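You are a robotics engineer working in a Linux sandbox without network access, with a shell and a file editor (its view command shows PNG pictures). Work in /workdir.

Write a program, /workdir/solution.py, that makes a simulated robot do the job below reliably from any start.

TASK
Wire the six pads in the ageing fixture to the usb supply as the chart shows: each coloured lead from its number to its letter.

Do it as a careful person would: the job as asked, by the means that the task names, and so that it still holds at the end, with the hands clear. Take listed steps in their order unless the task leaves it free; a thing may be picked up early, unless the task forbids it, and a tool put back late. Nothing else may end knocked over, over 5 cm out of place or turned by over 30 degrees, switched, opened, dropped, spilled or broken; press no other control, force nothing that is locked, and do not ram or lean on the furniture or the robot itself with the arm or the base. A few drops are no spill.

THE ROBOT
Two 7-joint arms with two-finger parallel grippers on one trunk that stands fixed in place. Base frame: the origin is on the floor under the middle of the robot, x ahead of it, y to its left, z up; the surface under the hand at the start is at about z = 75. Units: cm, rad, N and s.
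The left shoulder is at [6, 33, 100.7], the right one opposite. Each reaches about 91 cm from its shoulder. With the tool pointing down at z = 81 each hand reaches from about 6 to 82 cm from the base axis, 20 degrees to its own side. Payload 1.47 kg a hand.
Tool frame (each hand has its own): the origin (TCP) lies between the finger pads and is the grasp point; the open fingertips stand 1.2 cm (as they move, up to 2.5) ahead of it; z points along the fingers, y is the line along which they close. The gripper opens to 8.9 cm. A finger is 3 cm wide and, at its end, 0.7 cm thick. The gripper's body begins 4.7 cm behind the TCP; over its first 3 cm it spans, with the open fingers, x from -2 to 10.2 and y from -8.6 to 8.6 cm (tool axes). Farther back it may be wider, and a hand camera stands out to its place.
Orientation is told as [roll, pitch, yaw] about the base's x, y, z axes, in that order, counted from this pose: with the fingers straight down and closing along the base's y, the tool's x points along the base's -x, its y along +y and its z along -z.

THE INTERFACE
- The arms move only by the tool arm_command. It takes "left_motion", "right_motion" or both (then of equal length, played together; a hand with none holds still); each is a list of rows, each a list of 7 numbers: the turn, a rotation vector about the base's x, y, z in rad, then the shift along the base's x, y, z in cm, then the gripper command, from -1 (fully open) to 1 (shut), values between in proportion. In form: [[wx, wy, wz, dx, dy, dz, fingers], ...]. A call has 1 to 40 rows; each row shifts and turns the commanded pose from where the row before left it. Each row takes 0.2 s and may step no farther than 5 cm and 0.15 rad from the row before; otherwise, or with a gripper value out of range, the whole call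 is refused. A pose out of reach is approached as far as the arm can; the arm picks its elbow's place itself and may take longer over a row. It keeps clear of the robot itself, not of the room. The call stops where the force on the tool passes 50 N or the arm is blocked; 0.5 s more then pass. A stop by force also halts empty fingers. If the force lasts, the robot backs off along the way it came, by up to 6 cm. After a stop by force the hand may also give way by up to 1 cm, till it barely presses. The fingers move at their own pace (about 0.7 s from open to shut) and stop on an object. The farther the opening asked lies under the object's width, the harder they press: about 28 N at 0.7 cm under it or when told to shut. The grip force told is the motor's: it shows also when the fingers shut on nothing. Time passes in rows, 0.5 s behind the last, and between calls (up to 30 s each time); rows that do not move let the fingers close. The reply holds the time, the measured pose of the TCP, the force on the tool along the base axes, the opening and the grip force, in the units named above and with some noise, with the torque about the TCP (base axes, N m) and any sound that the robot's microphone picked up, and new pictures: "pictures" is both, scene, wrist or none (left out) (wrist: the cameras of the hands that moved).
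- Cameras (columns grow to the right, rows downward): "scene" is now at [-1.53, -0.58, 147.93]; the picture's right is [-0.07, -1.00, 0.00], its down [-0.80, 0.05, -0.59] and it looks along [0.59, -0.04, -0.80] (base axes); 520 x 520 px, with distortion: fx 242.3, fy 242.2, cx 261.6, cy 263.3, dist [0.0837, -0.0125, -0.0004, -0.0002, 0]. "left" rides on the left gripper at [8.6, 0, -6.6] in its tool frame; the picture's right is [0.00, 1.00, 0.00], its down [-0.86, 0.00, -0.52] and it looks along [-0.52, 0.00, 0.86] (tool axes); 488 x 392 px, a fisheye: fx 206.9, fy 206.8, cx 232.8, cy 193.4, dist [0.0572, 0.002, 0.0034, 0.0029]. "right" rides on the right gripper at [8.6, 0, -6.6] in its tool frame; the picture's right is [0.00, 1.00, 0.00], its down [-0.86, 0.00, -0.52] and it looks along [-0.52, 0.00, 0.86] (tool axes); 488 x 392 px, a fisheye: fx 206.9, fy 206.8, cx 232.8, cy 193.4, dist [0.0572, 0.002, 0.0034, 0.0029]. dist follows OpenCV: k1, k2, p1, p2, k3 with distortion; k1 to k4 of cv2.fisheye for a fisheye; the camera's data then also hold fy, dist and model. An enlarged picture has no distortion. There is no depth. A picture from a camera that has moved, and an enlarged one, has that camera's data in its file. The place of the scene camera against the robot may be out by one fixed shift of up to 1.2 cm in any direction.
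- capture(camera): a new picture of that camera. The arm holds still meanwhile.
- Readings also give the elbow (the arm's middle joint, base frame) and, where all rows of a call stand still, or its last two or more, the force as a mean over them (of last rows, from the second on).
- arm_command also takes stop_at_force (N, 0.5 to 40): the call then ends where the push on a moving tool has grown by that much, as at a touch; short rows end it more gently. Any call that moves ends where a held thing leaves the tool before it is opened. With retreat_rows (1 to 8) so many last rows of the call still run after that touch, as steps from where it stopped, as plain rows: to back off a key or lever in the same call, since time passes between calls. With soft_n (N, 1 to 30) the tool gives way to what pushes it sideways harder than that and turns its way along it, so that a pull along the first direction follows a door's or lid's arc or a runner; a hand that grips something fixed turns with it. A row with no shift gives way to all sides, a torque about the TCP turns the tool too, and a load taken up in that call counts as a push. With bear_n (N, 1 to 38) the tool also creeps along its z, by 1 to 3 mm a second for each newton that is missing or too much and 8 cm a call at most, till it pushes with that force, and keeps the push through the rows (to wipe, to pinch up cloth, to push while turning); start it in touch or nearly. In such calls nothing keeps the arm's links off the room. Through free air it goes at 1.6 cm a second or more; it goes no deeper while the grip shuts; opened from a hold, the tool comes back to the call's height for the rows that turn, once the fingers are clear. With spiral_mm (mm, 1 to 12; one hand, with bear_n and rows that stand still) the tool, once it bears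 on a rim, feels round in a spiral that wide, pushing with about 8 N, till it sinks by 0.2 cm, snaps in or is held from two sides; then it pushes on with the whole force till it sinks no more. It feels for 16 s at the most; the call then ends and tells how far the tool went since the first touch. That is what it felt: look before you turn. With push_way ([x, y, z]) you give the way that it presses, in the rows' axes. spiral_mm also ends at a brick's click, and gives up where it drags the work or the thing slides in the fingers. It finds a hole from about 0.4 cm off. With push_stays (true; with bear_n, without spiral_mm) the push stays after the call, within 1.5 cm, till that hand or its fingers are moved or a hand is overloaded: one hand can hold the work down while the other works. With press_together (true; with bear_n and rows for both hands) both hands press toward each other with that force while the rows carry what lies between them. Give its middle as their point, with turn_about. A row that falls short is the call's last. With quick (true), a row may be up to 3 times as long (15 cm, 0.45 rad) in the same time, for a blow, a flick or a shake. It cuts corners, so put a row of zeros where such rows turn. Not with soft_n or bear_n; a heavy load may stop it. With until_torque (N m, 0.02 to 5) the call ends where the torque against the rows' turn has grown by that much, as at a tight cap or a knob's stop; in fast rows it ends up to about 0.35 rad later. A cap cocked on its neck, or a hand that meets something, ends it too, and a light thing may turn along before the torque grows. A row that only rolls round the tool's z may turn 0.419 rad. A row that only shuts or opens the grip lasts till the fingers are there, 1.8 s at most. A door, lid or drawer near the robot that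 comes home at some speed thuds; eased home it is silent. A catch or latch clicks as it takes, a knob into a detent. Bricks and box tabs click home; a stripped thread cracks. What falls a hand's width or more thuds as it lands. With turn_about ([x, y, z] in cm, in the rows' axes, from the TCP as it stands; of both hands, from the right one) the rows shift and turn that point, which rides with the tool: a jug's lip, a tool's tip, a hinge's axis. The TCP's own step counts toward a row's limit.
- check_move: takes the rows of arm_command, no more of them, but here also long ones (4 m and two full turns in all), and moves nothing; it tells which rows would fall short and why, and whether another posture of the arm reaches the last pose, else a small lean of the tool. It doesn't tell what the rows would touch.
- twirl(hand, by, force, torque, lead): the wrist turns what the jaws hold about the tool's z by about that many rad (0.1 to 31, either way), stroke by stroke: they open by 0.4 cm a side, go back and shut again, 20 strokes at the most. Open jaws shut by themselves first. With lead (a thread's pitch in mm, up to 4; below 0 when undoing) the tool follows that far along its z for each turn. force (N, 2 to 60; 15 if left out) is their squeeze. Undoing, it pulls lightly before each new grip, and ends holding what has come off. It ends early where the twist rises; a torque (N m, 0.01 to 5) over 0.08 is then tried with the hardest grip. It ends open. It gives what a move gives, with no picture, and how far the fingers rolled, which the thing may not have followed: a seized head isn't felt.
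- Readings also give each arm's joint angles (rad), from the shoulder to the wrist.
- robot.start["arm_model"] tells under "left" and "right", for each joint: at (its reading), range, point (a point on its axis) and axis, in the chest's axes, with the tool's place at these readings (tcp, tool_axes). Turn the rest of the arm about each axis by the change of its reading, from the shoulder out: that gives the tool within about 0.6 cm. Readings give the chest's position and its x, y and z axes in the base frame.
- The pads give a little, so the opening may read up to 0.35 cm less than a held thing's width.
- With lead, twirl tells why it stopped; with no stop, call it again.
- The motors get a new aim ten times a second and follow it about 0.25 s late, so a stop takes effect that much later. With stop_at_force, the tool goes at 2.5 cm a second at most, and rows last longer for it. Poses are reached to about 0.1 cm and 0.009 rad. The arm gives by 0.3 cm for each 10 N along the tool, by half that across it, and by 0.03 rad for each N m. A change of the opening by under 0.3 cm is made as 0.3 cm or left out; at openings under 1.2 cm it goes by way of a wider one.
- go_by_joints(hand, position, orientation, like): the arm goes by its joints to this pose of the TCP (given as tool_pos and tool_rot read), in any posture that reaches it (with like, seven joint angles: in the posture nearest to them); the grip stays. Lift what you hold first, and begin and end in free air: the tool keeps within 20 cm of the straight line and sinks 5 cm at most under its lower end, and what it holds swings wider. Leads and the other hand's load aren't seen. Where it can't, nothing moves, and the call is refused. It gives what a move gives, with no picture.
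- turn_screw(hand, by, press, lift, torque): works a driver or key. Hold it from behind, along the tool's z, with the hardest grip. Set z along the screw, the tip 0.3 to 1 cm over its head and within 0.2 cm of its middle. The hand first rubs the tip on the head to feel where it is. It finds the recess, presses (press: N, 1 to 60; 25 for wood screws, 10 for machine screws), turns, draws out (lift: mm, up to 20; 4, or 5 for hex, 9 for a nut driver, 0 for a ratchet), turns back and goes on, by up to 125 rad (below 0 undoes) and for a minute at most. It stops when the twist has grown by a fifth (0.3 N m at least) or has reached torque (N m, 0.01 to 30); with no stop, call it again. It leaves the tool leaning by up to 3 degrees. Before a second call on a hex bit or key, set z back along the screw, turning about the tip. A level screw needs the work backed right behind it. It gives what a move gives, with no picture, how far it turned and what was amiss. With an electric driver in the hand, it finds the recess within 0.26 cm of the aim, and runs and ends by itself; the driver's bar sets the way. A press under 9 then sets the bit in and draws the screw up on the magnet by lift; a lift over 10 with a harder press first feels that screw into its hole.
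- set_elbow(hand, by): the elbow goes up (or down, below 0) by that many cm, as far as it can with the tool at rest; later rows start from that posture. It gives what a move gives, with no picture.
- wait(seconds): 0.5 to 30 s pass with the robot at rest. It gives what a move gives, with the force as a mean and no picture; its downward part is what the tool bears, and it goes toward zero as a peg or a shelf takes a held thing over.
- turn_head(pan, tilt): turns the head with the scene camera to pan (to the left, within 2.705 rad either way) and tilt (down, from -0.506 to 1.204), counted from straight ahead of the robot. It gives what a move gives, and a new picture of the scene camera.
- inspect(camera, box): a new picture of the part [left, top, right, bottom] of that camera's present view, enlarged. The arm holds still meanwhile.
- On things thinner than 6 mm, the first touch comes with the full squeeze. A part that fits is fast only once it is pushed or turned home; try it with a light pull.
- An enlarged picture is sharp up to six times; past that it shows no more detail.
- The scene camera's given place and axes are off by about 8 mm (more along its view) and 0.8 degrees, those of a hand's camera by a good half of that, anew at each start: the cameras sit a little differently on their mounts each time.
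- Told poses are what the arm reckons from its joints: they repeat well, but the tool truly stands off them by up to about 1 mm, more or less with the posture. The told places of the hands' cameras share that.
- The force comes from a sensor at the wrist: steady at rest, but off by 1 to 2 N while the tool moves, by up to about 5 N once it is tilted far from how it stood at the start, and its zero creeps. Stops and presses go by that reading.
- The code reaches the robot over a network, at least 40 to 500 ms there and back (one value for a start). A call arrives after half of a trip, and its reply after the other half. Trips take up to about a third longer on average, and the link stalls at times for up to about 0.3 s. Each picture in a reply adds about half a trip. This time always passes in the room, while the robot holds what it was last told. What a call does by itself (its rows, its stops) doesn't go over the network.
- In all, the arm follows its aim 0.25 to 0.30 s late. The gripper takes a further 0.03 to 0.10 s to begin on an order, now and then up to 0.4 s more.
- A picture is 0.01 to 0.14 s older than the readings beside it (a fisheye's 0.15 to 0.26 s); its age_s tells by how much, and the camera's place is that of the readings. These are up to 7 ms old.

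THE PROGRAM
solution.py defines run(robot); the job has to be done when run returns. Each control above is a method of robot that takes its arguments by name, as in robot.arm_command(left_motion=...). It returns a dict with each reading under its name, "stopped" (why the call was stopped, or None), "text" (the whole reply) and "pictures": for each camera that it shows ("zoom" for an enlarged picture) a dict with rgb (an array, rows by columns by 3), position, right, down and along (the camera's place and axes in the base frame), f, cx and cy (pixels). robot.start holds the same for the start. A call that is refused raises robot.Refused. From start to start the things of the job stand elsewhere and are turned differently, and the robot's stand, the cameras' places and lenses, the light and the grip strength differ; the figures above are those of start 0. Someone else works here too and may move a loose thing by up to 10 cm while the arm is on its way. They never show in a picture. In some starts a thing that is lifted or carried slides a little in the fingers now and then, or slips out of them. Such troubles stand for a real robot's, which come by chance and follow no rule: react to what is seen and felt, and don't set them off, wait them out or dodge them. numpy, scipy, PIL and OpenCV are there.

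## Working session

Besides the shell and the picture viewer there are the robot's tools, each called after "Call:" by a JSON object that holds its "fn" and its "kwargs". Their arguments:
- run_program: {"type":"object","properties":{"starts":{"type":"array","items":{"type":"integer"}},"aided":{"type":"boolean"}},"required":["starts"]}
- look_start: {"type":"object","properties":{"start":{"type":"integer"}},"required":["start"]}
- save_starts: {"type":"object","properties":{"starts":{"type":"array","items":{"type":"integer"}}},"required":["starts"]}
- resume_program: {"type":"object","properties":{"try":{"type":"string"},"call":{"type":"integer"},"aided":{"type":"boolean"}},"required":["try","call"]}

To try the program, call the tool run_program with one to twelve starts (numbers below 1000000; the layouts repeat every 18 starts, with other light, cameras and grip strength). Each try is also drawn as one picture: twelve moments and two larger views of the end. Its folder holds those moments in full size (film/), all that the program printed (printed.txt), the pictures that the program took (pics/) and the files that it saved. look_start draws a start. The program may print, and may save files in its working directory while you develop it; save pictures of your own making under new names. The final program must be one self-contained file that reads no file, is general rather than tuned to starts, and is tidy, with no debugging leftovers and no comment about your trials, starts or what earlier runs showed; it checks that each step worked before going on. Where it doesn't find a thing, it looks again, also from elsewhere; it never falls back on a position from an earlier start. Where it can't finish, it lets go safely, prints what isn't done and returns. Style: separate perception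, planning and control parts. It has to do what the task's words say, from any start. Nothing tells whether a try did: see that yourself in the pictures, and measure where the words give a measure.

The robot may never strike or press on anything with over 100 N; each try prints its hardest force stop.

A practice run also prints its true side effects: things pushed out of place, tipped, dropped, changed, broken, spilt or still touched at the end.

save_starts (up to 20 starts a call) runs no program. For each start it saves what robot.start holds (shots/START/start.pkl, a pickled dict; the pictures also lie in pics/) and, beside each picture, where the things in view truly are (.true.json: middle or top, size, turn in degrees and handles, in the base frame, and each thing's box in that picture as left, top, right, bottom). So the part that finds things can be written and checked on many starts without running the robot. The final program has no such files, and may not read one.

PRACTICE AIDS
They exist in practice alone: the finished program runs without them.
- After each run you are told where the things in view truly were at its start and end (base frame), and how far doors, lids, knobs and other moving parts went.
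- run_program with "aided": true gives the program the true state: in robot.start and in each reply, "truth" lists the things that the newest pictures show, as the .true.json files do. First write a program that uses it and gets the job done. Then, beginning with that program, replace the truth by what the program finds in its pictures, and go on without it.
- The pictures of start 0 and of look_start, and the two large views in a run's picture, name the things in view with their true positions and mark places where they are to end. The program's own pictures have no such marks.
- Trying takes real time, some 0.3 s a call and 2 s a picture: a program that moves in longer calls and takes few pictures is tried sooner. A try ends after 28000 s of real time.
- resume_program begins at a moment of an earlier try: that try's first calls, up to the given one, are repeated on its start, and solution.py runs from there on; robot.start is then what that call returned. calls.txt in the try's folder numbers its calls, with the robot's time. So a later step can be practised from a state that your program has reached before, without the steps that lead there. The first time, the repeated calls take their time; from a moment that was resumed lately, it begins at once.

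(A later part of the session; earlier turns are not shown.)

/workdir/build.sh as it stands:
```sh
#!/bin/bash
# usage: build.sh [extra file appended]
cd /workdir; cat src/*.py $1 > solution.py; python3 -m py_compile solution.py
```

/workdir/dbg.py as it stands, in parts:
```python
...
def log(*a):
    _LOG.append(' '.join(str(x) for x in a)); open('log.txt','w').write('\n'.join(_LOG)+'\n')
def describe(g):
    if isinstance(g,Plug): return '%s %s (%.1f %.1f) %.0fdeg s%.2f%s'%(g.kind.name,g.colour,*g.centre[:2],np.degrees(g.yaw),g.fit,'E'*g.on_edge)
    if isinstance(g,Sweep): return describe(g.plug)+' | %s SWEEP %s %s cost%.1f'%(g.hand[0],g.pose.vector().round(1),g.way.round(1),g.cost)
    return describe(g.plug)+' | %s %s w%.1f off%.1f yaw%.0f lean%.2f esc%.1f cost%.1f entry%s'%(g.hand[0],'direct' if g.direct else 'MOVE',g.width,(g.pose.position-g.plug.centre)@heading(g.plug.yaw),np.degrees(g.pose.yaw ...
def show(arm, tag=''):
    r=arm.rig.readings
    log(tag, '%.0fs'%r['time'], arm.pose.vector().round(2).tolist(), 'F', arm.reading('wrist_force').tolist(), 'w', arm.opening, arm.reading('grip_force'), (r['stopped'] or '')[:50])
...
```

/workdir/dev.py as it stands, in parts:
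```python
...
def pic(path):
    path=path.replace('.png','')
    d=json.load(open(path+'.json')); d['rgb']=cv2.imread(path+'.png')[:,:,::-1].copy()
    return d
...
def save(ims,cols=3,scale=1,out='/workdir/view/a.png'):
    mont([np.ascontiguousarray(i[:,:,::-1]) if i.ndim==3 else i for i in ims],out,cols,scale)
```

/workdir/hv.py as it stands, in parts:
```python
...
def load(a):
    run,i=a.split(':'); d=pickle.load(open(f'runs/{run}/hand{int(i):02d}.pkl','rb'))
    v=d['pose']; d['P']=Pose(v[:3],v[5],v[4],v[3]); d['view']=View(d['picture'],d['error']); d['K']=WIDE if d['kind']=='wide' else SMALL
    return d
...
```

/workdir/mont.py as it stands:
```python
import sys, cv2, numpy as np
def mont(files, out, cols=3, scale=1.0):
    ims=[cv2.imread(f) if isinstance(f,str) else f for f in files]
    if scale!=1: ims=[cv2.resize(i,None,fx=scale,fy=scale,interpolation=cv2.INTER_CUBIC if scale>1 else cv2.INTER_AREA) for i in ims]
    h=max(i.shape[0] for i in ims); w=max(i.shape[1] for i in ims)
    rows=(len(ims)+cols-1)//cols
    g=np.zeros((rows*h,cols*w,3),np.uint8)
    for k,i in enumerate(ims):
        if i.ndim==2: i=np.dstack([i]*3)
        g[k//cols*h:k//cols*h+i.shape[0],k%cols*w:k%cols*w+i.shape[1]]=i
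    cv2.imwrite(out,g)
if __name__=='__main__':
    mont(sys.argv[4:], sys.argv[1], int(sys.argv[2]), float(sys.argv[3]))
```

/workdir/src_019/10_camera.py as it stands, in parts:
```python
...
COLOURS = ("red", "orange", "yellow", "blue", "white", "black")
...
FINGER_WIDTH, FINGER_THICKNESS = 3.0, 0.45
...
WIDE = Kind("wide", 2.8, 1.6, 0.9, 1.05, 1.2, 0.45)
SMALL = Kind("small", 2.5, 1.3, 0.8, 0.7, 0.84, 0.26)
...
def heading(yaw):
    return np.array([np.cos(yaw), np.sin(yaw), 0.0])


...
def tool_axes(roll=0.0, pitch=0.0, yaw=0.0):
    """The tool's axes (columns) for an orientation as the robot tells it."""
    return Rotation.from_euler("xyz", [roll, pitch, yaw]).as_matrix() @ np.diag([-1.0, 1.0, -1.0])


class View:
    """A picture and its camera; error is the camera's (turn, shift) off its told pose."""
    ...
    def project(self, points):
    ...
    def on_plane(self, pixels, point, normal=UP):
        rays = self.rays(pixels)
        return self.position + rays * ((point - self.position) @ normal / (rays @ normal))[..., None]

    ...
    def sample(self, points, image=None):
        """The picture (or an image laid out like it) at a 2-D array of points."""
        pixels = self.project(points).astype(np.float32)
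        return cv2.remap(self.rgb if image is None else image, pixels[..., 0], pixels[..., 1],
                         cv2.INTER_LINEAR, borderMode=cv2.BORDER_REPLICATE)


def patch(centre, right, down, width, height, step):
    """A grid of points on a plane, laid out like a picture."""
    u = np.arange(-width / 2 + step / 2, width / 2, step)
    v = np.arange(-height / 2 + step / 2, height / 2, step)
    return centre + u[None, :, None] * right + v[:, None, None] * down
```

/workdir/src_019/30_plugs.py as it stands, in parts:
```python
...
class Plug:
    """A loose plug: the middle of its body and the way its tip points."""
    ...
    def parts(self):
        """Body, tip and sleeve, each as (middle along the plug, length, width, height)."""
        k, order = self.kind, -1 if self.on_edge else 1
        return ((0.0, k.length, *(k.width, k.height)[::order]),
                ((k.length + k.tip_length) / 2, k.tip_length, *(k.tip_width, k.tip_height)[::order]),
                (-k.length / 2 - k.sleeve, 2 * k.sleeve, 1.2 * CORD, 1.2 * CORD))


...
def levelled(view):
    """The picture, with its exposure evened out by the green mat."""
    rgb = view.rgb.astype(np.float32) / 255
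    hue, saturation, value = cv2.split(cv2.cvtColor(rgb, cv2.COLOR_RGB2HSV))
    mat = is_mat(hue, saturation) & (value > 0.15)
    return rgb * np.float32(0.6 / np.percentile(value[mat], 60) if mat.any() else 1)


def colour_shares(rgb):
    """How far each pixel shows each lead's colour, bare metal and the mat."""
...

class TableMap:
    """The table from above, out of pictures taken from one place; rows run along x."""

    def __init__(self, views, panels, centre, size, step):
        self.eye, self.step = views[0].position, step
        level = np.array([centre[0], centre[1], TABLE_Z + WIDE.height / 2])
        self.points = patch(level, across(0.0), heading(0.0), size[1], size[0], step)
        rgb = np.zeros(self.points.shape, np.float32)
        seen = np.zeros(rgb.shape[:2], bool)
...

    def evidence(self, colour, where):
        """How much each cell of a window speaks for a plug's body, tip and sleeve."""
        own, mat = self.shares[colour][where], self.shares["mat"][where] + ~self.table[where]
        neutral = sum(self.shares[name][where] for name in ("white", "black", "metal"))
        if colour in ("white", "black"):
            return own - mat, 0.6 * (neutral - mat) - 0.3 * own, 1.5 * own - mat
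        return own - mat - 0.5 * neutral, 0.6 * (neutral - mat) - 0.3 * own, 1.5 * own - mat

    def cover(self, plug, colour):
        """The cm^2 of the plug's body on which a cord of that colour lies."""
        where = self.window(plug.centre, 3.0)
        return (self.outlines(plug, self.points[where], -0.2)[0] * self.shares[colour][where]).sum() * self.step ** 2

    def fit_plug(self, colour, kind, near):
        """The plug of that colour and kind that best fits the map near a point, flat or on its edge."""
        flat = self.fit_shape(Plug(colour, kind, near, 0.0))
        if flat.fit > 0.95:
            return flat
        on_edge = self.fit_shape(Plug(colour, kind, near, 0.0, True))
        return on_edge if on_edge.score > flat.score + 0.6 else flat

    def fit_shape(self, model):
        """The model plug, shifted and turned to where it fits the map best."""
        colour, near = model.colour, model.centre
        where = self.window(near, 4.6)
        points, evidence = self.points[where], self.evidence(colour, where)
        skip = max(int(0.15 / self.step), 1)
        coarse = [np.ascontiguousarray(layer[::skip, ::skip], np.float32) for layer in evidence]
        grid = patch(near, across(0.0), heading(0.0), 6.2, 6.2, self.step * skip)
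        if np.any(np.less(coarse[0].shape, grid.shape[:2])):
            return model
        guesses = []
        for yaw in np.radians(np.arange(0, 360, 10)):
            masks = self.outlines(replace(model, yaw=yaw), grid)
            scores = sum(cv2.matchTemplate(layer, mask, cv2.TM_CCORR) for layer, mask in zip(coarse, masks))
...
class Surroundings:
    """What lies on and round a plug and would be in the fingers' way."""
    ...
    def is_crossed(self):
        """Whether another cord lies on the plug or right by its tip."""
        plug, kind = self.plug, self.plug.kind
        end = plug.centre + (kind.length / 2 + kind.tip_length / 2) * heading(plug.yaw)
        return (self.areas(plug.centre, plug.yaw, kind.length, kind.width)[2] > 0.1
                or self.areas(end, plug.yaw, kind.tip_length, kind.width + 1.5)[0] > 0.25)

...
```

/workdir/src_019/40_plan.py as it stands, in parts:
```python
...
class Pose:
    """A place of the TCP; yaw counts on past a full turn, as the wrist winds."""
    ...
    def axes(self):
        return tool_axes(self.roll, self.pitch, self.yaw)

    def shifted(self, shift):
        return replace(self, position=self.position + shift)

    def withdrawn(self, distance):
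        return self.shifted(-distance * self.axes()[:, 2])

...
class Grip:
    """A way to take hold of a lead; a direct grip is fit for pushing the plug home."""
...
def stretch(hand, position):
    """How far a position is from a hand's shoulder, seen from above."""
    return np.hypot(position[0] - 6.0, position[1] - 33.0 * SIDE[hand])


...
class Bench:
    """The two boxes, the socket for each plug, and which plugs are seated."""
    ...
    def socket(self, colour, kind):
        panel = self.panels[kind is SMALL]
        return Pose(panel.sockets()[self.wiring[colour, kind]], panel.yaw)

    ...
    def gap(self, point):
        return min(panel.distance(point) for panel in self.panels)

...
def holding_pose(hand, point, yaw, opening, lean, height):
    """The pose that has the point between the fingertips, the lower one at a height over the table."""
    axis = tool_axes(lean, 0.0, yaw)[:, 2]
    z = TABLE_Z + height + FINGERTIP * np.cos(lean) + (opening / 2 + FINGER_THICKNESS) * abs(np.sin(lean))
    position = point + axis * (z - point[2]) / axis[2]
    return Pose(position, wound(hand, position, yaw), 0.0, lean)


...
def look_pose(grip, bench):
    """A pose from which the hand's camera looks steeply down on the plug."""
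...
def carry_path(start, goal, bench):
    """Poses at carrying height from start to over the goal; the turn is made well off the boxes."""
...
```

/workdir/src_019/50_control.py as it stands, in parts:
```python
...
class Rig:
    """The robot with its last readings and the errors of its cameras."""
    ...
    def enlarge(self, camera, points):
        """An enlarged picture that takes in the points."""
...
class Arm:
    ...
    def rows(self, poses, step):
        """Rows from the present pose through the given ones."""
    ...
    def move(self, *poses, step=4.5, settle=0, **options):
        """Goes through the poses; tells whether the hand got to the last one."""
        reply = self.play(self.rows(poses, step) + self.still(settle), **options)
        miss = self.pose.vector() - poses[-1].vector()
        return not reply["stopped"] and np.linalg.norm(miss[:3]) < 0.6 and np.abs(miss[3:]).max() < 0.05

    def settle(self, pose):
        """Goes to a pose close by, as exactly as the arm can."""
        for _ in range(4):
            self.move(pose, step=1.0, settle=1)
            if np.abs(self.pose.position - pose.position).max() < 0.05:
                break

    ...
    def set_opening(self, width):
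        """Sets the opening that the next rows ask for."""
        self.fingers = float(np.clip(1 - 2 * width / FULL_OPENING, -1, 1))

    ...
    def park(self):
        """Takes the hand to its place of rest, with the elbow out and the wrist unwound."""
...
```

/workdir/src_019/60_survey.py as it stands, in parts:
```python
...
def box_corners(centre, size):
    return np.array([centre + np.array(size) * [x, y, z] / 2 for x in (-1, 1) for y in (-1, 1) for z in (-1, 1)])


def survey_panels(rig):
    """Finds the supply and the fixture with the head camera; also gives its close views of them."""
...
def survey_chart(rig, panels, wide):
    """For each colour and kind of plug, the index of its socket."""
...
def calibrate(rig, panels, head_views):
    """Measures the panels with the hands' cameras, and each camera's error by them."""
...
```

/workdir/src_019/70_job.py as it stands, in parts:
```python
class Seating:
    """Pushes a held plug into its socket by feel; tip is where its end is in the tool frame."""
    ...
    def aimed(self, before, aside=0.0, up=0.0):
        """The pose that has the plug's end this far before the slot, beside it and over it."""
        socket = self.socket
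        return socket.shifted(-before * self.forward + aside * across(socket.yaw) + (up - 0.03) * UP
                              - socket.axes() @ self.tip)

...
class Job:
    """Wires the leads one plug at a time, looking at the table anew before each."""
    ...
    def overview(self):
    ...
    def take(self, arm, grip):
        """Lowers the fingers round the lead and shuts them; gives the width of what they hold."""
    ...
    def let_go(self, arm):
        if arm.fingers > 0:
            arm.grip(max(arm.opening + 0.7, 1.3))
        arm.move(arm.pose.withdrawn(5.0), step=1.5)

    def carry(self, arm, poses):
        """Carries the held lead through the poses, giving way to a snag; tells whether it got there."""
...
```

```bash
cd /workdir && cat sm.py && ls runs | tail -20 && python3 sm.py 019_start1 | cut -c1-210
```

```text
import sys,re
def summarize(run,lo=0,hi=99):
    L=open(f'runs/{run}/log.txt').read().split('\n'); acts=[]
    for l in L:
        if re.match(r'\d+ seated',l): acts.append([l])
        elif acts: acts[-1].append(l)
    for i,a in enumerate(acts):
        if not lo<=i<=hi: continue
        h=a[0].split(); plan=next((l[7:] for l in a if l.startswith('  plan')),None)
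        d=(plan or ' '.join(h[5:])); d=re.sub(r' cost\S+| \[\]$|entry\[ ?-?0\. +-?0\. +-?0\.\]|entry$| lean0.00| esc0.0| w1\.[36]| off-0\.[567]|direct |deg','',d); d=re.sub(r'SWEEP \[.*','SWEEP',d); d=re.sub(r' +',' ',d); d=re.sub(r'\((-?\d+)\.\d (-?\d+)\.\d\) -?\d+',r'\1,\2',d); d=d.replace('small ','s').replace('wide ','w').replace(' | ',' ').replace('entry','L').replace('yaw','y'); d=re.sub(r' s1\.[1-9]\d(?!E)','',d)
        o=[]; last=None
        for l in a[1:]:
            w=l.split()
            if not w: continue
            if w[0]=='close' and not plan: o.append('close:'+l[8:60])
            elif w[0]=='down' and abs(float(w[1]))>0.1: o.append('dn'+w[1])
            elif w[0]=='landed' and abs(float(w[1]))>0.1: o.append('ld'+w[1])
            elif w[0] in('grip','high'): o.append(w[0][0]+l.split(' w ')[1].split()[0])
            elif w[0]=='touch': o.append('t'+w[1]+('' if w[2]=='True' else '!'))
            elif w[0]=='probe': o.append('p')
            elif w[0]=='bear':
                if 'snap' in l: o.append('S'+w[1])
                elif w[1]=='24': o.append('JAM')
                elif w[1]=='-2.5': v=[float(x) for x in l[l.index('[')+1:l.index(']')].split()]; o.append('[%.2f %.2f]'%tuple(v[1:]) if max(map(abs,v[1:]))>0.12 else '')
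            elif w[0]=='carried' and 'stopped' in l: o.append('SNAG'+re.search(r'F (\[.*?\])',l).group(1))
            elif w[0]=='carried' and float(l.split(' w ')[1].split()[0])<0.2: o.append('LOST')
            elif w[0]=='laid': v=eval(re.search(r'\[.*?\]',l).group(0)); o.append('laid(%.0f %.0f %.2f)'%(v[0],v[1],v[2]-77.55))
            elif w[0]=='!!': o.append('!!'+l[l.index('['):][:34])
            elif w[0] in('OUT','toppled','swept','entry'): o.append(' '.join(w[:3 if w[0]=='OUT' else 1]))
            elif w[0].startswith('*'): o.append(l.strip())
        s=' '.join(o); s=re.sub(r'(p )(p )+',lambda m:'p*%d '%(len(m.group(0))//2),s)
        print(i,h[0],'%s+%s'%(h[2],h[4]),d,'=>',s)
if __name__=='__main__':
    summarize(sys.argv[1],*map(int,sys.argv[2:]))
015_start0
016_start0
017_start0
017_start3
018_start0
018_start15
018_start3
018_start8
019_start0
019_start1
019_start10
019_start13
019_start15
019_start16
019_start2
019_start4
019_start5
019_start6
019_start7
019_start8
0 46 0+12 wblue 55,-20 r MOVE y-282  => g1.63 laid(51 -20 0.22)
1 99 0+11 sblue 60,-21 r SWEEP => dn0.37 swept
2 128 0+11 sblue 59,-21 r SWEEP => dn-0.14 swept
3 157 0+12 swhite 58,-6 r MOVE y-95 lean0.17 L[0. 0.] => dn0.15 g1.32 laid(46 -14 0.46)
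4 207 0+12 wwhite 54,-7 r w1.6 y-63 L[1. 0.] => g1.63 t0.23 p*2 S20 
5 272 1+11 swhite 46,-12 r w1.3 y-118  => g1.32 t0.25 p S20 
6 341 2+10 sblue 55,-21 r w1.3 y-265 L[0. 1.] => g1.32 t0.17 p S19 
7 411 3+9 wblue 51,-19 l w1.6 y82  => g1.63 t0.19 p S20 
8 479 4+7 wblack 42,-5 r w1.6 y-128  => g1.63 t0.35 p S17 
9 529 5+6 sblack 43,-11 s1.06 r w1.3 y-149  => g1.27 t0.36 p S19 
10 593 6+5 worange 51,-24 r MOVE off1.8 y-268 esc2.5 L[-1. -0.] => dn0.67 g0.0
11 624 6+5 worange 51,-24 r MOVE off0.6 y-268 esc2.5 L[1.5 2.6] => dn0.68 g0.0
12 659 6+5 worange 51,-24 r MOVE off1.8 y-268 esc2.5 L[-2. -0.] => dn0.66 g0.0
13 691 6+5 worange 51,-24 r w1.6 y-268 esc2.5 L[1.5 2.6] => dn0.58 g0.0
14 728 6+5 worange 51,-24 r w1.6 y-268 esc2.5 L[-0. 3.] => dn0.57 g0.0
15 762 6+5 worange 51,-24 r MOVE off0.6 y-268 esc2.5 L[0. 4.] => dn0.67 g0.0
16 799 6+5 sred 58,-26 r w1.3 y-66 lean0.17 L[0. 0.] => dn0.20 g0.0
17 824 6+5 sred 58,-26 r w1.3 y-62 lean0.17 L[ 1. -0.] => g1.36 t0.24 p S22 
18 889 7+4 wred 55,-26 r MOVE off1.2 y-55 L[ 0. -1.] => g1.63 SNAG[1.0, -2.1, -0.3] laid(50 -19 0.17)
19 930 7+4 wred 50,-22 s0.92 l w1.6 off-1.3 y291 esc2.5 L[-2. -3.5] => g0.0
20 967 7+4 wred 52,-19 s0.53E l MOVE y299 esc2.5 L[0. 1.] => dn0.18 g1.63 laid(46 -18 0.43) !!['pop'] None OUT blue small
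21 1020 6+4 wred 48,-17 l w1.6 y111 esc2.5 L[0.5 0.9] => dn0.66 g0.0
22 1058 6+5 sblue 56,-31 r MOVE y-80 L[0. 0.] => ld0.43 dn1.31 g0.0
23 1086 6+5 sblue 57,-30 s1.04E r MOVE off-1.4 y-93 lean0.17 L[-0.5 -0.9] => dn0.39 g0.0
24 1114 6+5 sblue 59,-30 s0.82E r MOVE w0.4 off-8.0 y-54 esc6.0 L[-1. 0.] => dn0.60 g0.0
25 1139 6+5 sblue 57,-31 s1.05E r MOVE off0.5 y-85 lean0.17 L[0. 0.] => dn0.79 g0.0
26 1165 6+5 sblue 57,-30 s1.04E r MOVE w0.4 off-7.3 y-72 esc6.0 L[ 1.7 -1. ] => g0.0
27 1194 6+5 wred 47,-18 l w1.6 y280 esc2.5 L[-0.9 -0.5] => dn0.41 g1.63 laid(40 -9 0.69)
28 1246 6+6 wred 38,-8 s1.09 l w1.6 y244  => dn-0.11 g1.84 h1.84
29 1279 6+6 wred 38,-8 l w1.6 y244  => g1.84 h1.84
30 1313 6+5 wred 38,-9 l w1.6 y244  => g1.84 h1.84
31 1344 6+6 syellow 40,-18 r w1.3 y-267  => g1.32 t0.04 p S19 
```

```bash
cd /workdir && cat cl.py t10.py dev.py && python3 cl.py 019_start1:10 019_start1:13 019_start1:19 019_start1:21 019_start1:22 019_start1:28
```

```text
# close looks of given actions: cl.py RUN:idx ...
from dev import *
from ov import overviews
import sys
def num(f): return int(os.path.basename(f).split('_')[0])
def close(run,i,k=0):
    o=overviews(run); zs=sorted(glob.glob(f'runs/{run}/pics/*zoom.png'),key=num)
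    return [z for z in zs if num(z)>num(o[i][1])][k]
if __name__=='__main__':
    ims=[]
    for a in sys.argv[1:]:
        run,i,*k=a.split(':'); im=pic(close(run,int(i),int(k[0]) if k else 0))['rgb']; im=cv2.resize(im,(372,372),interpolation=cv2.INTER_AREA)
        cv2.putText(im,a[9:],(4,16),0,0.55,(255,255,0),2); ims.append(im)
    save(ims,4,1)
from dev import *
from t9 import *
ims=[]
for a in sys.argv[1:]:
    run,i=a.split(':'); ps,err=calib(run)
    vs=[View(pic(z),err['scene']) for z in overviews(run)[int(i)]]
    mid=(ps[0].centre+ps[1].centre)/2
    P=patch(np.array([mid[0]-13,mid[1],75.4]),np.array([0,-1.,0]),np.array([-1.,0,0]),75,36,0.15)
    out=np.zeros(P.shape,np.uint8)
    for v in vs:
        m=v.shows(P); out[m]=np.clip(v.sample(P,levelled(v))[m]*255,0,255)
    for g in (0,10,20): out[int((5+g)/0.15),::6]=255
    cv2.putText(out,a[4:],(4,230),0,0.5,(255,255,0),1); ims.append(out)
save(ims,3,1)
import json, glob, os, re, cv2, numpy as np
from mont import mont
_src=''.join(open(f).read() for f in sorted(glob.glob('/workdir/src/*.py')))
exec(compile(_src,'solution_all','exec'))
def pic(path):
    path=path.replace('.png','')
    d=json.load(open(path+'.json')); d['rgb']=cv2.imread(path+'.png')[:,:,::-1].copy()
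    return d
def truth(i):
    th={}
    for c in ['scene','left','right']:
        for t in json.load(open(f'/workdir/shots/{i}/pics/000_{c}.true.json'))['things']: th[t['name']]=t
    return th
def save(ims,cols=3,scale=1,out='/workdir/view/a.png'):
    mont([np.ascontiguousarray(i[:,:,::-1]) if i.ndim==3 else i for i in ims],out,cols,scale)
```

View /workdir/view/a.png

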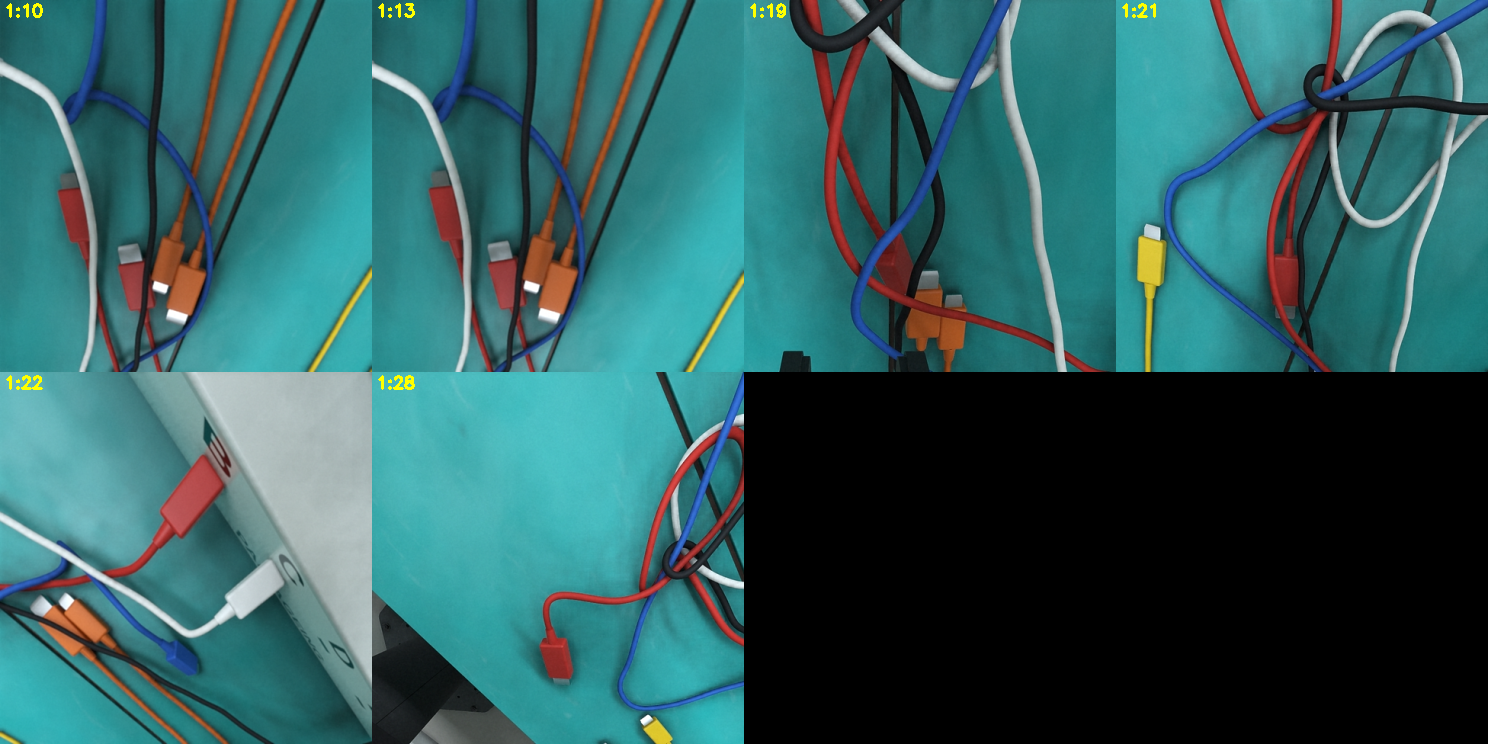

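```bash
cd /workdir && cat > exp30.py <<'EOF'
exec(open('/dev/null').read()) if False else None
EOF
cat dbg.py > exp30.py && cat >> exp30.py <<'EOF'

def run(robot):
    rig = Rig(robot)
    for arm in rig.arms.values(): arm.park()
    panels, wide = survey_panels(rig)
    wiring, views = survey_chart(rig, panels, wide)
    bench = Bench(calibrate(rig, panels, views), wiring)
    job = Job(rig, bench)
    table = job.overview()
    plugs = [p for c in COLOURS for p in table.plugs(c, [WIDE, SMALL])]
    ok = [p for p in plugs if p.kind is WIDE and bench.gap(p.centre) > 9 and stretch('right', p.centre) < 62 and not Surroundings(table, p).is_crossed()]
    plug = min(ok, key=lambda p: abs(p.centre[1]))
    log(describe(plug))
    giver, taker = rig.arms['right'], rig.arms['left']
    BITE = 0.7
    def front(plug):
        point = plug.centre + (plug.kind.length / 2 - BITE + FINGER_WIDTH / 2) * heading(plug.yaw)
        pose = holding_pose('right', point, plug.yaw + np.pi, 2.25, 0.0, 0.15)
        return Grip(plug, 'right', pose, plug.kind.width, False, np.zeros(3), 0)
    grip = front(plug)
    giver.set_opening(2.25)
    pose = look_pose(grip, bench); giver.move(pose.shifted([-4, 0, 3]), pose, settle=1)
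    view = rig.enlarge('right', box_corners(plug.centre, (13, 13, 0)))
    plug = TableMap([view], bench.panels, plug.centre, (26, 26), 0.05).fit_plug(plug.colour, WIDE, plug.centre)
    grip = front(plug)
    job.take(giver, grip)
    taken = giver.pose
    centre = (plug.centre - taken.position) @ taken.axes() * [1, 0, 1]
    log('centre', centre.round(2))
    place = np.array([bench.panels[0].centre[0] - 18, 0.0, 90.0])
    giver.move(taken.withdrawn(10), step=1.5)
    def poses(v):
        roll = -v / 2
        giving = Pose(place - tool_axes(roll, 0, -np.pi) @ centre, -np.pi, 0.0, roll)
        mine = np.array([-(plug.kind.length / 2 - 1.1 - 1.5) * -1, 0, 2.0])
        mine[0] = (plug.kind.length / 2 - 1.1 - 1.5)
        return giving, Pose(place - tool_axes(roll, 0, 0) @ mine, 0.0, 0.0, roll), mine
    for v in (np.pi / 2, np.pi):
        giving, taking, mine = poses(v)
        log('V', v, giver.move(giving, step=1.0, settle=1)); show(giver)
        taker.set_opening(3.2)
        log(taker.move(taking.withdrawn(15), taking.withdrawn(5), settle=1)); show(taker)
        r = robot.check_move(left_motion=taker.rows([taking], 1.0)); log(r['text'][:400])
        log(taker.move(taking, step=0.3, stop_at_force=3.0)); show(taker); show(giver)
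        taker.settle(taking); show(taker); show(giver)
        rig.enlarge('scene', box_corners(place, (24, 24, 24)))
        rig.enlarge('left', box_corners(place, (6, 6, 6)))
        if v < 2:
            taker.move(taking.withdrawn(15))
    taker.grip(0.0); show(taker); show(giver)
    giver.grip(2.6); giver.move(giver.pose.withdrawn(12), step=1.5); show(taker)
    giver.move(Pose(giver.pose.position + [0, -10, 5], -np.pi)); giver.park()
    seating = Seating(taker, WIDE, mine - [WIDE.length / 2 + WIDE.tip_length, 0, 0], bench.socket(*plug.end))
    job.carry(taker, [Pose(taker.pose.position, 0.0)] + carry_path(taker.pose, seating.aimed(1.2), bench))
    rig.enlarge('left', box_corners(taker.pose.position - [0, 0, 2], (6, 6, 6)))
    seating.SEARCH = seating.SEARCH[:6]
    print('seated upside down', seating.run())
    job.let_go(taker); taker.park()
EOF
./build.sh exp30.py
```

```text
(no output)
```

Call:
{"fn": "run_program", "kwargs": {"starts": [0]}}

```text
start 0: the program ran to its end; ended at 185 s after 86 calls; force stops 0; side effects: none; picture: runs/020_start0/film.png
truly, at the start (base frame, cm): red test lead middle [50.3, 7.9, 75.2]; wide red plug middle [52.2, -7.4, 75.4], turned -168.0 degrees; small red plug middle [56.3, -6.5, 75.4], turned -168.0 degrees; yellow test lead middle [35.0, -20.1, 75.2]; wide yellow plug middle [37.8, -4.8, 75.4], turned -18.0 degrees; small yellow plug middle [41.8, -6.1, 75.4], turned -18.0 degrees; blue test lead middle [57.2, -34.3, 75.2]; wide blue plug middle [54.6, -19.9, 75.4], turned 18.0 degrees; small blue plug middle [58.6, -18.6, 75.4], turned 18.0 degrees; white test lead middle [53.9, 22.0, 75.2]; wide white plug middle [54.0, 6.5, 75.4], turned -172.0 degrees; small white plug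 middle [58.2, 7.1, 75.4], turned -172.0 degrees; black test lead middle [37.7, 21.1, 75.2]; wide black plug middle [39.7, 5.7, 75.4], turned -165.0 degrees; small black plug middle [43.8, 6.8, 75.4], turned -165.0 degrees; orange test lead middle [40.1, -28.9, 75.2]
truly, at the end (base frame, cm): red test lead middle [50.3, 7.9, 75.2]; wide red plug middle [52.2, -7.4, 75.4], turned -168.0 degrees; small red plug middle [56.3, -6.5, 75.4], turned -168.0 degrees; yellow test lead middle [42.8, 10.3, 77.1]; wide yellow plug middle [62.1, 17.3, 79.3], turned 90.0 degrees; small yellow plug middle [46.4, -8.1, 75.7], turned -136.0 degrees; blue test lead middle [57.2, -34.3, 75.2]; wide blue plug middle [54.6, -19.9, 75.4], turned 18.0 degrees; small blue plug middle [58.6, -18.6, 75.4], turned 18.0 degrees; white test lead middle [53.9, 22.0, 75.2]; wide white plug middle [54.0, 6.5, 75.4], turned -172.0 degrees; small white plug middle [58.2, 7.1, 75.4], turned -172.0 degrees; black test lead middle [37.7, 21.1, 75.2]; wide black plug middle [39.7, 5.7, 75.4], turned -165.0 degrees; small black plug middle [43.8, 6.8, 75.4], turned -165.0 degrees; orange test lead middle [40.1, -28.9, 75.2]
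seated upside down True
```

```bash
cd /workdir && tail -n +3 runs/020_start0/log.txt | cut -c1-170; python3 - <<'EOF'
from dev import *
zs=sorted(glob.glob('runs/020_start0/pics/*zoom.png'))[-5:]
save([cv2.resize(pic(z)['rgb'],(372,372),interpolation=cv2.INTER_AREA) for z in zs],5,1)
EOF
```

```text
wide yellow (37.9 -4.7) 70deg s1.68
  down -0.01 83s [38.33, -2.92, 77.69, 0.0, 0.0, -1.89] F [0.1, 0.1, 0.0] w 2.28 0.0 
  grip 85s [38.3, -2.92, 77.71, 0.0, 0.0, -1.88] F [0.2, 0.1, -0.1] w 1.63 28.2 
centre [-2.13  0.    2.26]
V 1.5707963267948966 True
 92s [47.63, -1.77, 91.47, -0.78, -0.0, -3.14] F [0.4, 0.3, -0.5] w 1.63 27.9 
True
 96s [44.24, 4.94, 94.99, -0.78, -0.0, 0.0] F [2.0, 1.9, 1.3] w 3.15 0.1 
every row is in reach
True
 100s [44.28, 1.34, 91.35, -0.78, -0.0, 0.0] F [1.9, 1.8, 1.3] w 3.15 0.0 
 100s [47.6, -1.73, 91.47, -0.78, -0.0, -3.14] F [0.6, -0.1, -0.7] w 1.63 27.4 
 106s [44.35, 1.38, 91.36, -0.78, -0.0, -0.0] F [1.9, 1.8, 1.2] w 3.15 0.1 
 106s [47.6, -1.73, 91.47, -0.78, -0.0, -3.14] F [0.7, -0.1, -1.0] w 1.63 27.9 
V 3.141592653589793 True
 112s [47.66, -2.24, 90.07, -1.58, 0.0, -3.15] F [0.5, 0.2, -1.8] w 1.63 28.0 
True
 115s [44.34, 7.0, 90.01, -1.57, -0.0, 0.0] F [2.6, 3.1, 0.0] w 3.15 0.0 
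every row is in reach
True
 120s [44.35, 2.06, 90.02, -1.57, -0.0, 0.0] F [2.3, 3.1, 0.0] w 3.15 0.1 
 120s [47.65, -2.23, 90.05, -1.58, -0.0, -3.15] F [0.3, 0.0, -1.5] w 1.63 27.9 
 124s [44.36, 1.97, 90.01, -1.57, -0.0, -0.01] F [2.4, 3.3, -0.1] w 3.15 0.0 
 124s [47.65, -2.23, 90.04, -1.58, -0.0, -3.15] F [0.8, 0.2, -1.6] w 1.63 27.5 
 127s [44.34, 1.96, 90.0, -1.57, -0.0, -0.01] F [2.4, 3.3, -0.1] w 1.63 28.5 
 127s [47.65, -2.23, 90.06, -1.58, -0.0, -3.15] F [0.7, 0.0, -0.8] w 1.63 27.4 
 131s [44.34, 1.96, 90.01, -1.57, -0.0, -0.01] F [2.4, 3.2, -0.3] w 1.63 27.5 
  carried 145s [44.36, 2.0, 90.01, -0.0, 0.0, -0.0] F [0.2, 0.2, 0.0] w 1.63 28.2 
  carried 148s [44.34, 1.98, 84.02, -0.0, 0.0, -0.0] F [0.0, 0.1, -0.1] w 1.63 27.9 
  carried 158s [56.76, 17.19, 83.97, -0.0, 0.0, -0.0] F [-0.2, 0.0, 0.0] w 1.63 27.9 
  carried 159s [58.7, 17.28, 84.0, 0.01, -0.0, -0.01] F [0.0, 0.0, -0.1] w 1.63 27.9 
  touch -0.06 True
  probe 0 0 [-0.3   0.01 -0.07]
  bear 12 [ 0.24 -0.01 -0.02] [-6.5  0.  -0.1] [-0.02  0.24 -0.02] 1.63 []
  bear 15 [ 0.43 -0.02 -0.04] [-11.5   0.   -0.1] [ 0.01  0.32 -0.02] 1.63 []
  bear 17 [ 0.51  0.03 -0.05] [-14.6   0.3   0.1] [ 0.    0.42 -0.01] 1.63 []
  bear 19 [0.91 0.04 0.02] [-10.9  -0.9   0. ] [-0.03  0.4  -0.01] 1.63 ['snap']
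  bear -2.5 [0.91 0.04 0.04] [ 1.7 -1.9 -1. ] [-0.04  0.21 -0.07] 1.63 []
```

View /workdir/view/a.png

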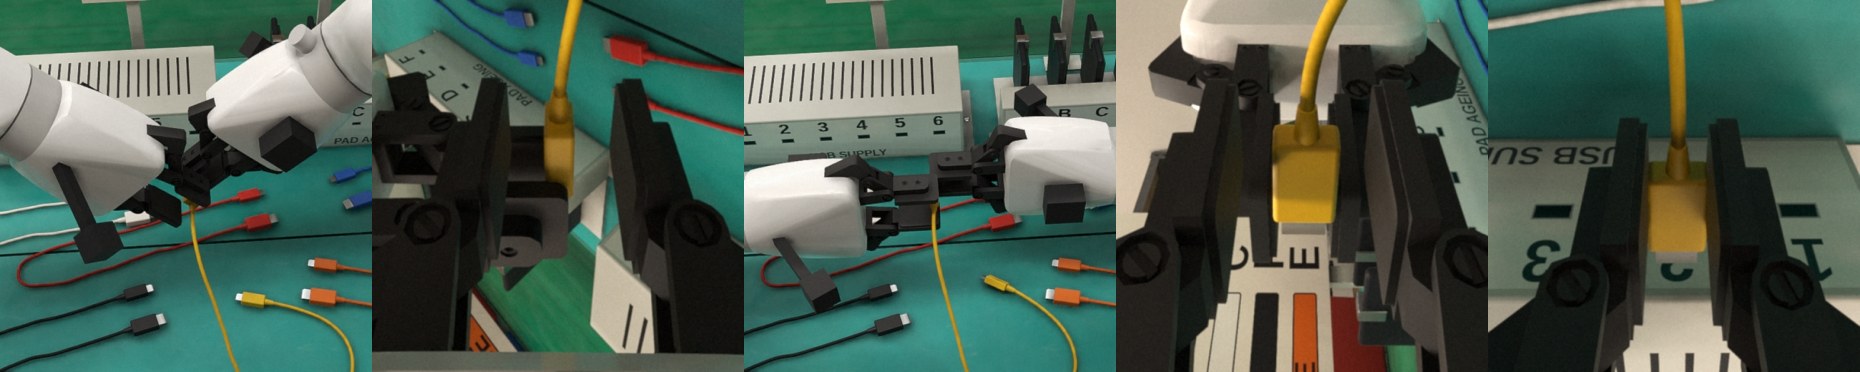

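```bash
cd /workdir
cat hv.py; python3 - <<'EOF'
import re
p='/workdir/src/30_plugs.py'
s=open(p).read()
old=s[s.index('    def evidence(self, colour, where):'):s.index('    def cover(self, plug, colour):')]
s=s.replace(old,'')
s=s.replace('''class TableMap:''','''def plug_evidence(shares, colour, ground):
    """How much each pixel speaks for a plug's body, tip and sleeve; ground speaks against them."""
    own, neutral = shares[colour], shares["white"] + shares["black"] + shares["metal"]
    body = own - ground - 0.5 * neutral * (colour not in ("white", "black"))
    return body, 0.6 * (neutral - ground) - 0.3 * own, 1.5 * own - ground


class TableMap:''')
s=s.replace('''        points, evidence = self.points[where], self.evidence(colour, where)
''','''        points, shares = self.points[where], {name: share[where] for name, share in self.shares.items()}
        evidence = plug_evidence(shares, colour, shares["mat"] + ~self.table[where])
''')
open(p,'w').write(s)
EOF
cat > src/35_held.py <<'EOF'


def span_across(kind, roll):
    """The opening of fingers that hold a plug which is rolled that far about its length."""
    return kind.width * np.abs(np.cos(roll)) + kind.height * np.abs(np.sin(roll))


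def fit_held(view, pose, plug, centre, opening, flipped):
    """The roll against the tool of a held plug, whose middle is about at centre, and how well that fits."""
    axes, step = pose.axes(), 0.03
    middle = pose.position + axes @ centre
    sight = (middle - view.position) / np.linalg.norm(middle - view.position)
    frame = np.array([axes[:, 1], np.cross(sight, axes[:, 1])])
    shares = colour_shares(view.sample(patch(middle, *frame, 2.4, 8.4, step), levelled(view)))
    in_gap = np.abs(np.arange(-1.2, 1.2, step) + step / 2) < 0.45 * opening
    ground = sum(shares[name] for name in ("mat", "red", "orange", "yellow", "blue") if name != plug.colour)
    evidence = [np.float32(layer * in_gap) for layer in plug_evidence(shares, plug.colour, ground)]
    fits = []
    for roll in np.radians(np.arange(-90, 90, 2)):
        turn, drawn = axes @ Rotation.from_euler("zx", [np.pi * flipped, -roll]).as_matrix(), np.zeros((200, 70), np.uint8)
        for index, (along, *size) in sorted(enumerate(replace(plug, on_edge=False).parts(), 1), reverse=True):
            corners = middle + box_corners(np.array([-along, 0, 0]), size) @ turn.T
            cells = (view.on_plane(view.project(corners), middle, sight) - middle) @ frame.T / step + [34.5, 99.5]
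            cv2.fillConvexPoly(drawn, cv2.convexHull(np.int32(16 * cells)), index, shift=4)
        scores = sum(cv2.matchTemplate(layer, np.float32(drawn == index), cv2.TM_CCORR)
                     for index, layer in enumerate(evidence, 1))
        fits.append((scores.max() * step ** 2 - 4 * (span_across(plug.kind, roll) + 0.025 - opening) ** 2, roll))
        if DRAW is not None: DRAW[(flipped, roll)] = (drawn, np.unravel_index(scores.argmax(), scores.shape), view.sample(patch(middle, *frame, 2.4, 8.4, step), levelled(view))) #DBG
    return max(fits)[::-1]
DRAW = None #DBG
EOF
cat > hf.py <<'EOF'
from dev import *
import dev, pickle, sys
def one(f,draw=False):
    d=pickle.load(open(f,'rb')); k=WIDE if d['kind']=='wide' else SMALL
    v=d['pose']; pose=Pose(v[:3],v[5],v[4],v[3]); view=View(d['picture'],d['error'])
    c=d['centre'] if 'centre' in d else d['tip']+[k.length/2+k.tip_length,0,0]
    plug=Plug(d['colour'],k,np.zeros(3),0.0)
    dev.DRAW={} if draw else None
    r=[fit_held(view,pose,plug,c,d['width'],fl) for fl in (0,1)]
    fl=int(r[1][1]>r[0][1]); im=None
    if draw:
        drawn,(y,x),rgb=dev.DRAW[(fl,r[fl][0])]; im=cv2.resize(np.uint8(np.clip(rgb*300,0,255)),None,fx=1.5,fy=1.5)
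        for i in (1,2):
            for c in cv2.findContours(np.uint8(drawn==i),cv2.RETR_EXTERNAL,cv2.CHAIN_APPROX_SIMPLE)[0]: cv2.polylines(im,[np.int32((c+[x,y])*1.5)],True,(255,0,255),1)
        cv2.putText(im,'%.2f %d%s'%(d['width'],round(np.degrees(r[fl][0])),'F'*fl),(2,14),0,0.5,(255,255,0),1)
        if 'true' in d: cv2.putText(im,'true %d'%round(np.degrees(d['true'])),(2,30),0,0.5,(255,255,0),1)
        im=im[:400]
    return d,r,fl,im
if __name__=='__main__':
    fs=sorted(glob.glob('runs/%s*/hand*.pkl'%sys.argv[1])); odd=[]
    from multiprocessing import Pool
    res=Pool(8).map(one,fs)
    for f,(d,r,fl,_) in zip(fs,res):
        if 'true' in d or abs(r[fl][0])>0.08 or r[0][1]-r[1][1]<0.15: odd.append(f); print(f[9:-4].replace('/hand',':'),d['colour'],d['kind'][0],d['width'],'%d'%round(np.degrees(r[fl][0])),'%.2f %.2f'%(r[0][1],r[1][1]),'true %d'%round(np.degrees(d['true'])) if 'true' in d else '',end=' | ')
    print(len(fs),len(odd))
    save([one(f,True)[3] for f in odd[:42]],14,1)
EOF
python3 hf.py 019
```

```text
from dev import *
import pickle,sys
def load(a):
    run,i=a.split(':'); d=pickle.load(open(f'runs/{run}/hand{int(i):02d}.pkl','rb'))
    v=d['pose']; d['P']=Pose(v[:3],v[5],v[4],v[3]); d['view']=View(d['picture'],d['error']); d['K']=WIDE if d['kind']=='wide' else SMALL
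    return d
if __name__=='__main__':
    ims=[]
    for a in sys.argv[1:]:
        d=load(a); im=d['view'].rgb.copy(); k=d['K']; P=d['P']
        c=d['tip']+[k.length/2+k.tip_length,0,0]
        for p in box_corners(c,(k.length,k.width,k.height)):
            cv2.circle(im,tuple(np.int32(d['view'].project(P.position+P.axes()@p))),3,(255,0,255),-1)
        im=cv2.resize(im[60:-60,110:-110],None,fx=0.93,fy=0.93,interpolation=cv2.INTER_AREA); cv2.putText(im,a[9:],(4,16),0,0.55,(255,255,0),2); ims.append(im)
    save(ims,6,1)
start0:00 blue s 1.37 -6 2.47 1.62  | start0:08 white s 1.37 -6 2.58 2.25  | start13:15 yellow w 0.89 -90 2.99 2.14  | start13:18 yellow w 0.89 -90 2.98 2.17  | start13:19 yellow w 0.89 -90 3.14 2.30  | start13:20 yellow w 0.89 -90 3.13 2.30  | start13:21 yellow w 0.89 -90 3.10 2.28  | start13:22 yellow w 0.89 -90 3.11 2.26  | start13:23 yellow w 0.89 -90 2.99 2.17  | start15:06 white s 1.35 66 2.06 1.74  | start16:00 red s 1.36 -6 3.02 2.15  | start16:01 blue s 1.36 8 2.56 2.03  | start16:19 white w 1.64 2 1.34 2.25  | start16:20 orange s 1.32 6 2.96 2.17  | start16:26 white w 1.64 -52 5.75 5.06  | start16:29 white w 0.92 -88 1.32 0.92  | start4:03 white s 1.36 10 2.59 2.65  | start7:12 white w 1.64 6 4.03 4.65  | start7:13 white s 1.4 -6 0.74 0.24  | start7:15 black w 1.64 -54 4.90 4.40  | start8:10 white s 1.37 -8 1.25 0.88  | start8:13 white w 1.65 -58 1.46 0.90  | start8:17 white s 0.81 88 0.45 0.06  | start8:18 white s 1.37 -6 1.45 0.70  | 186 24
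```

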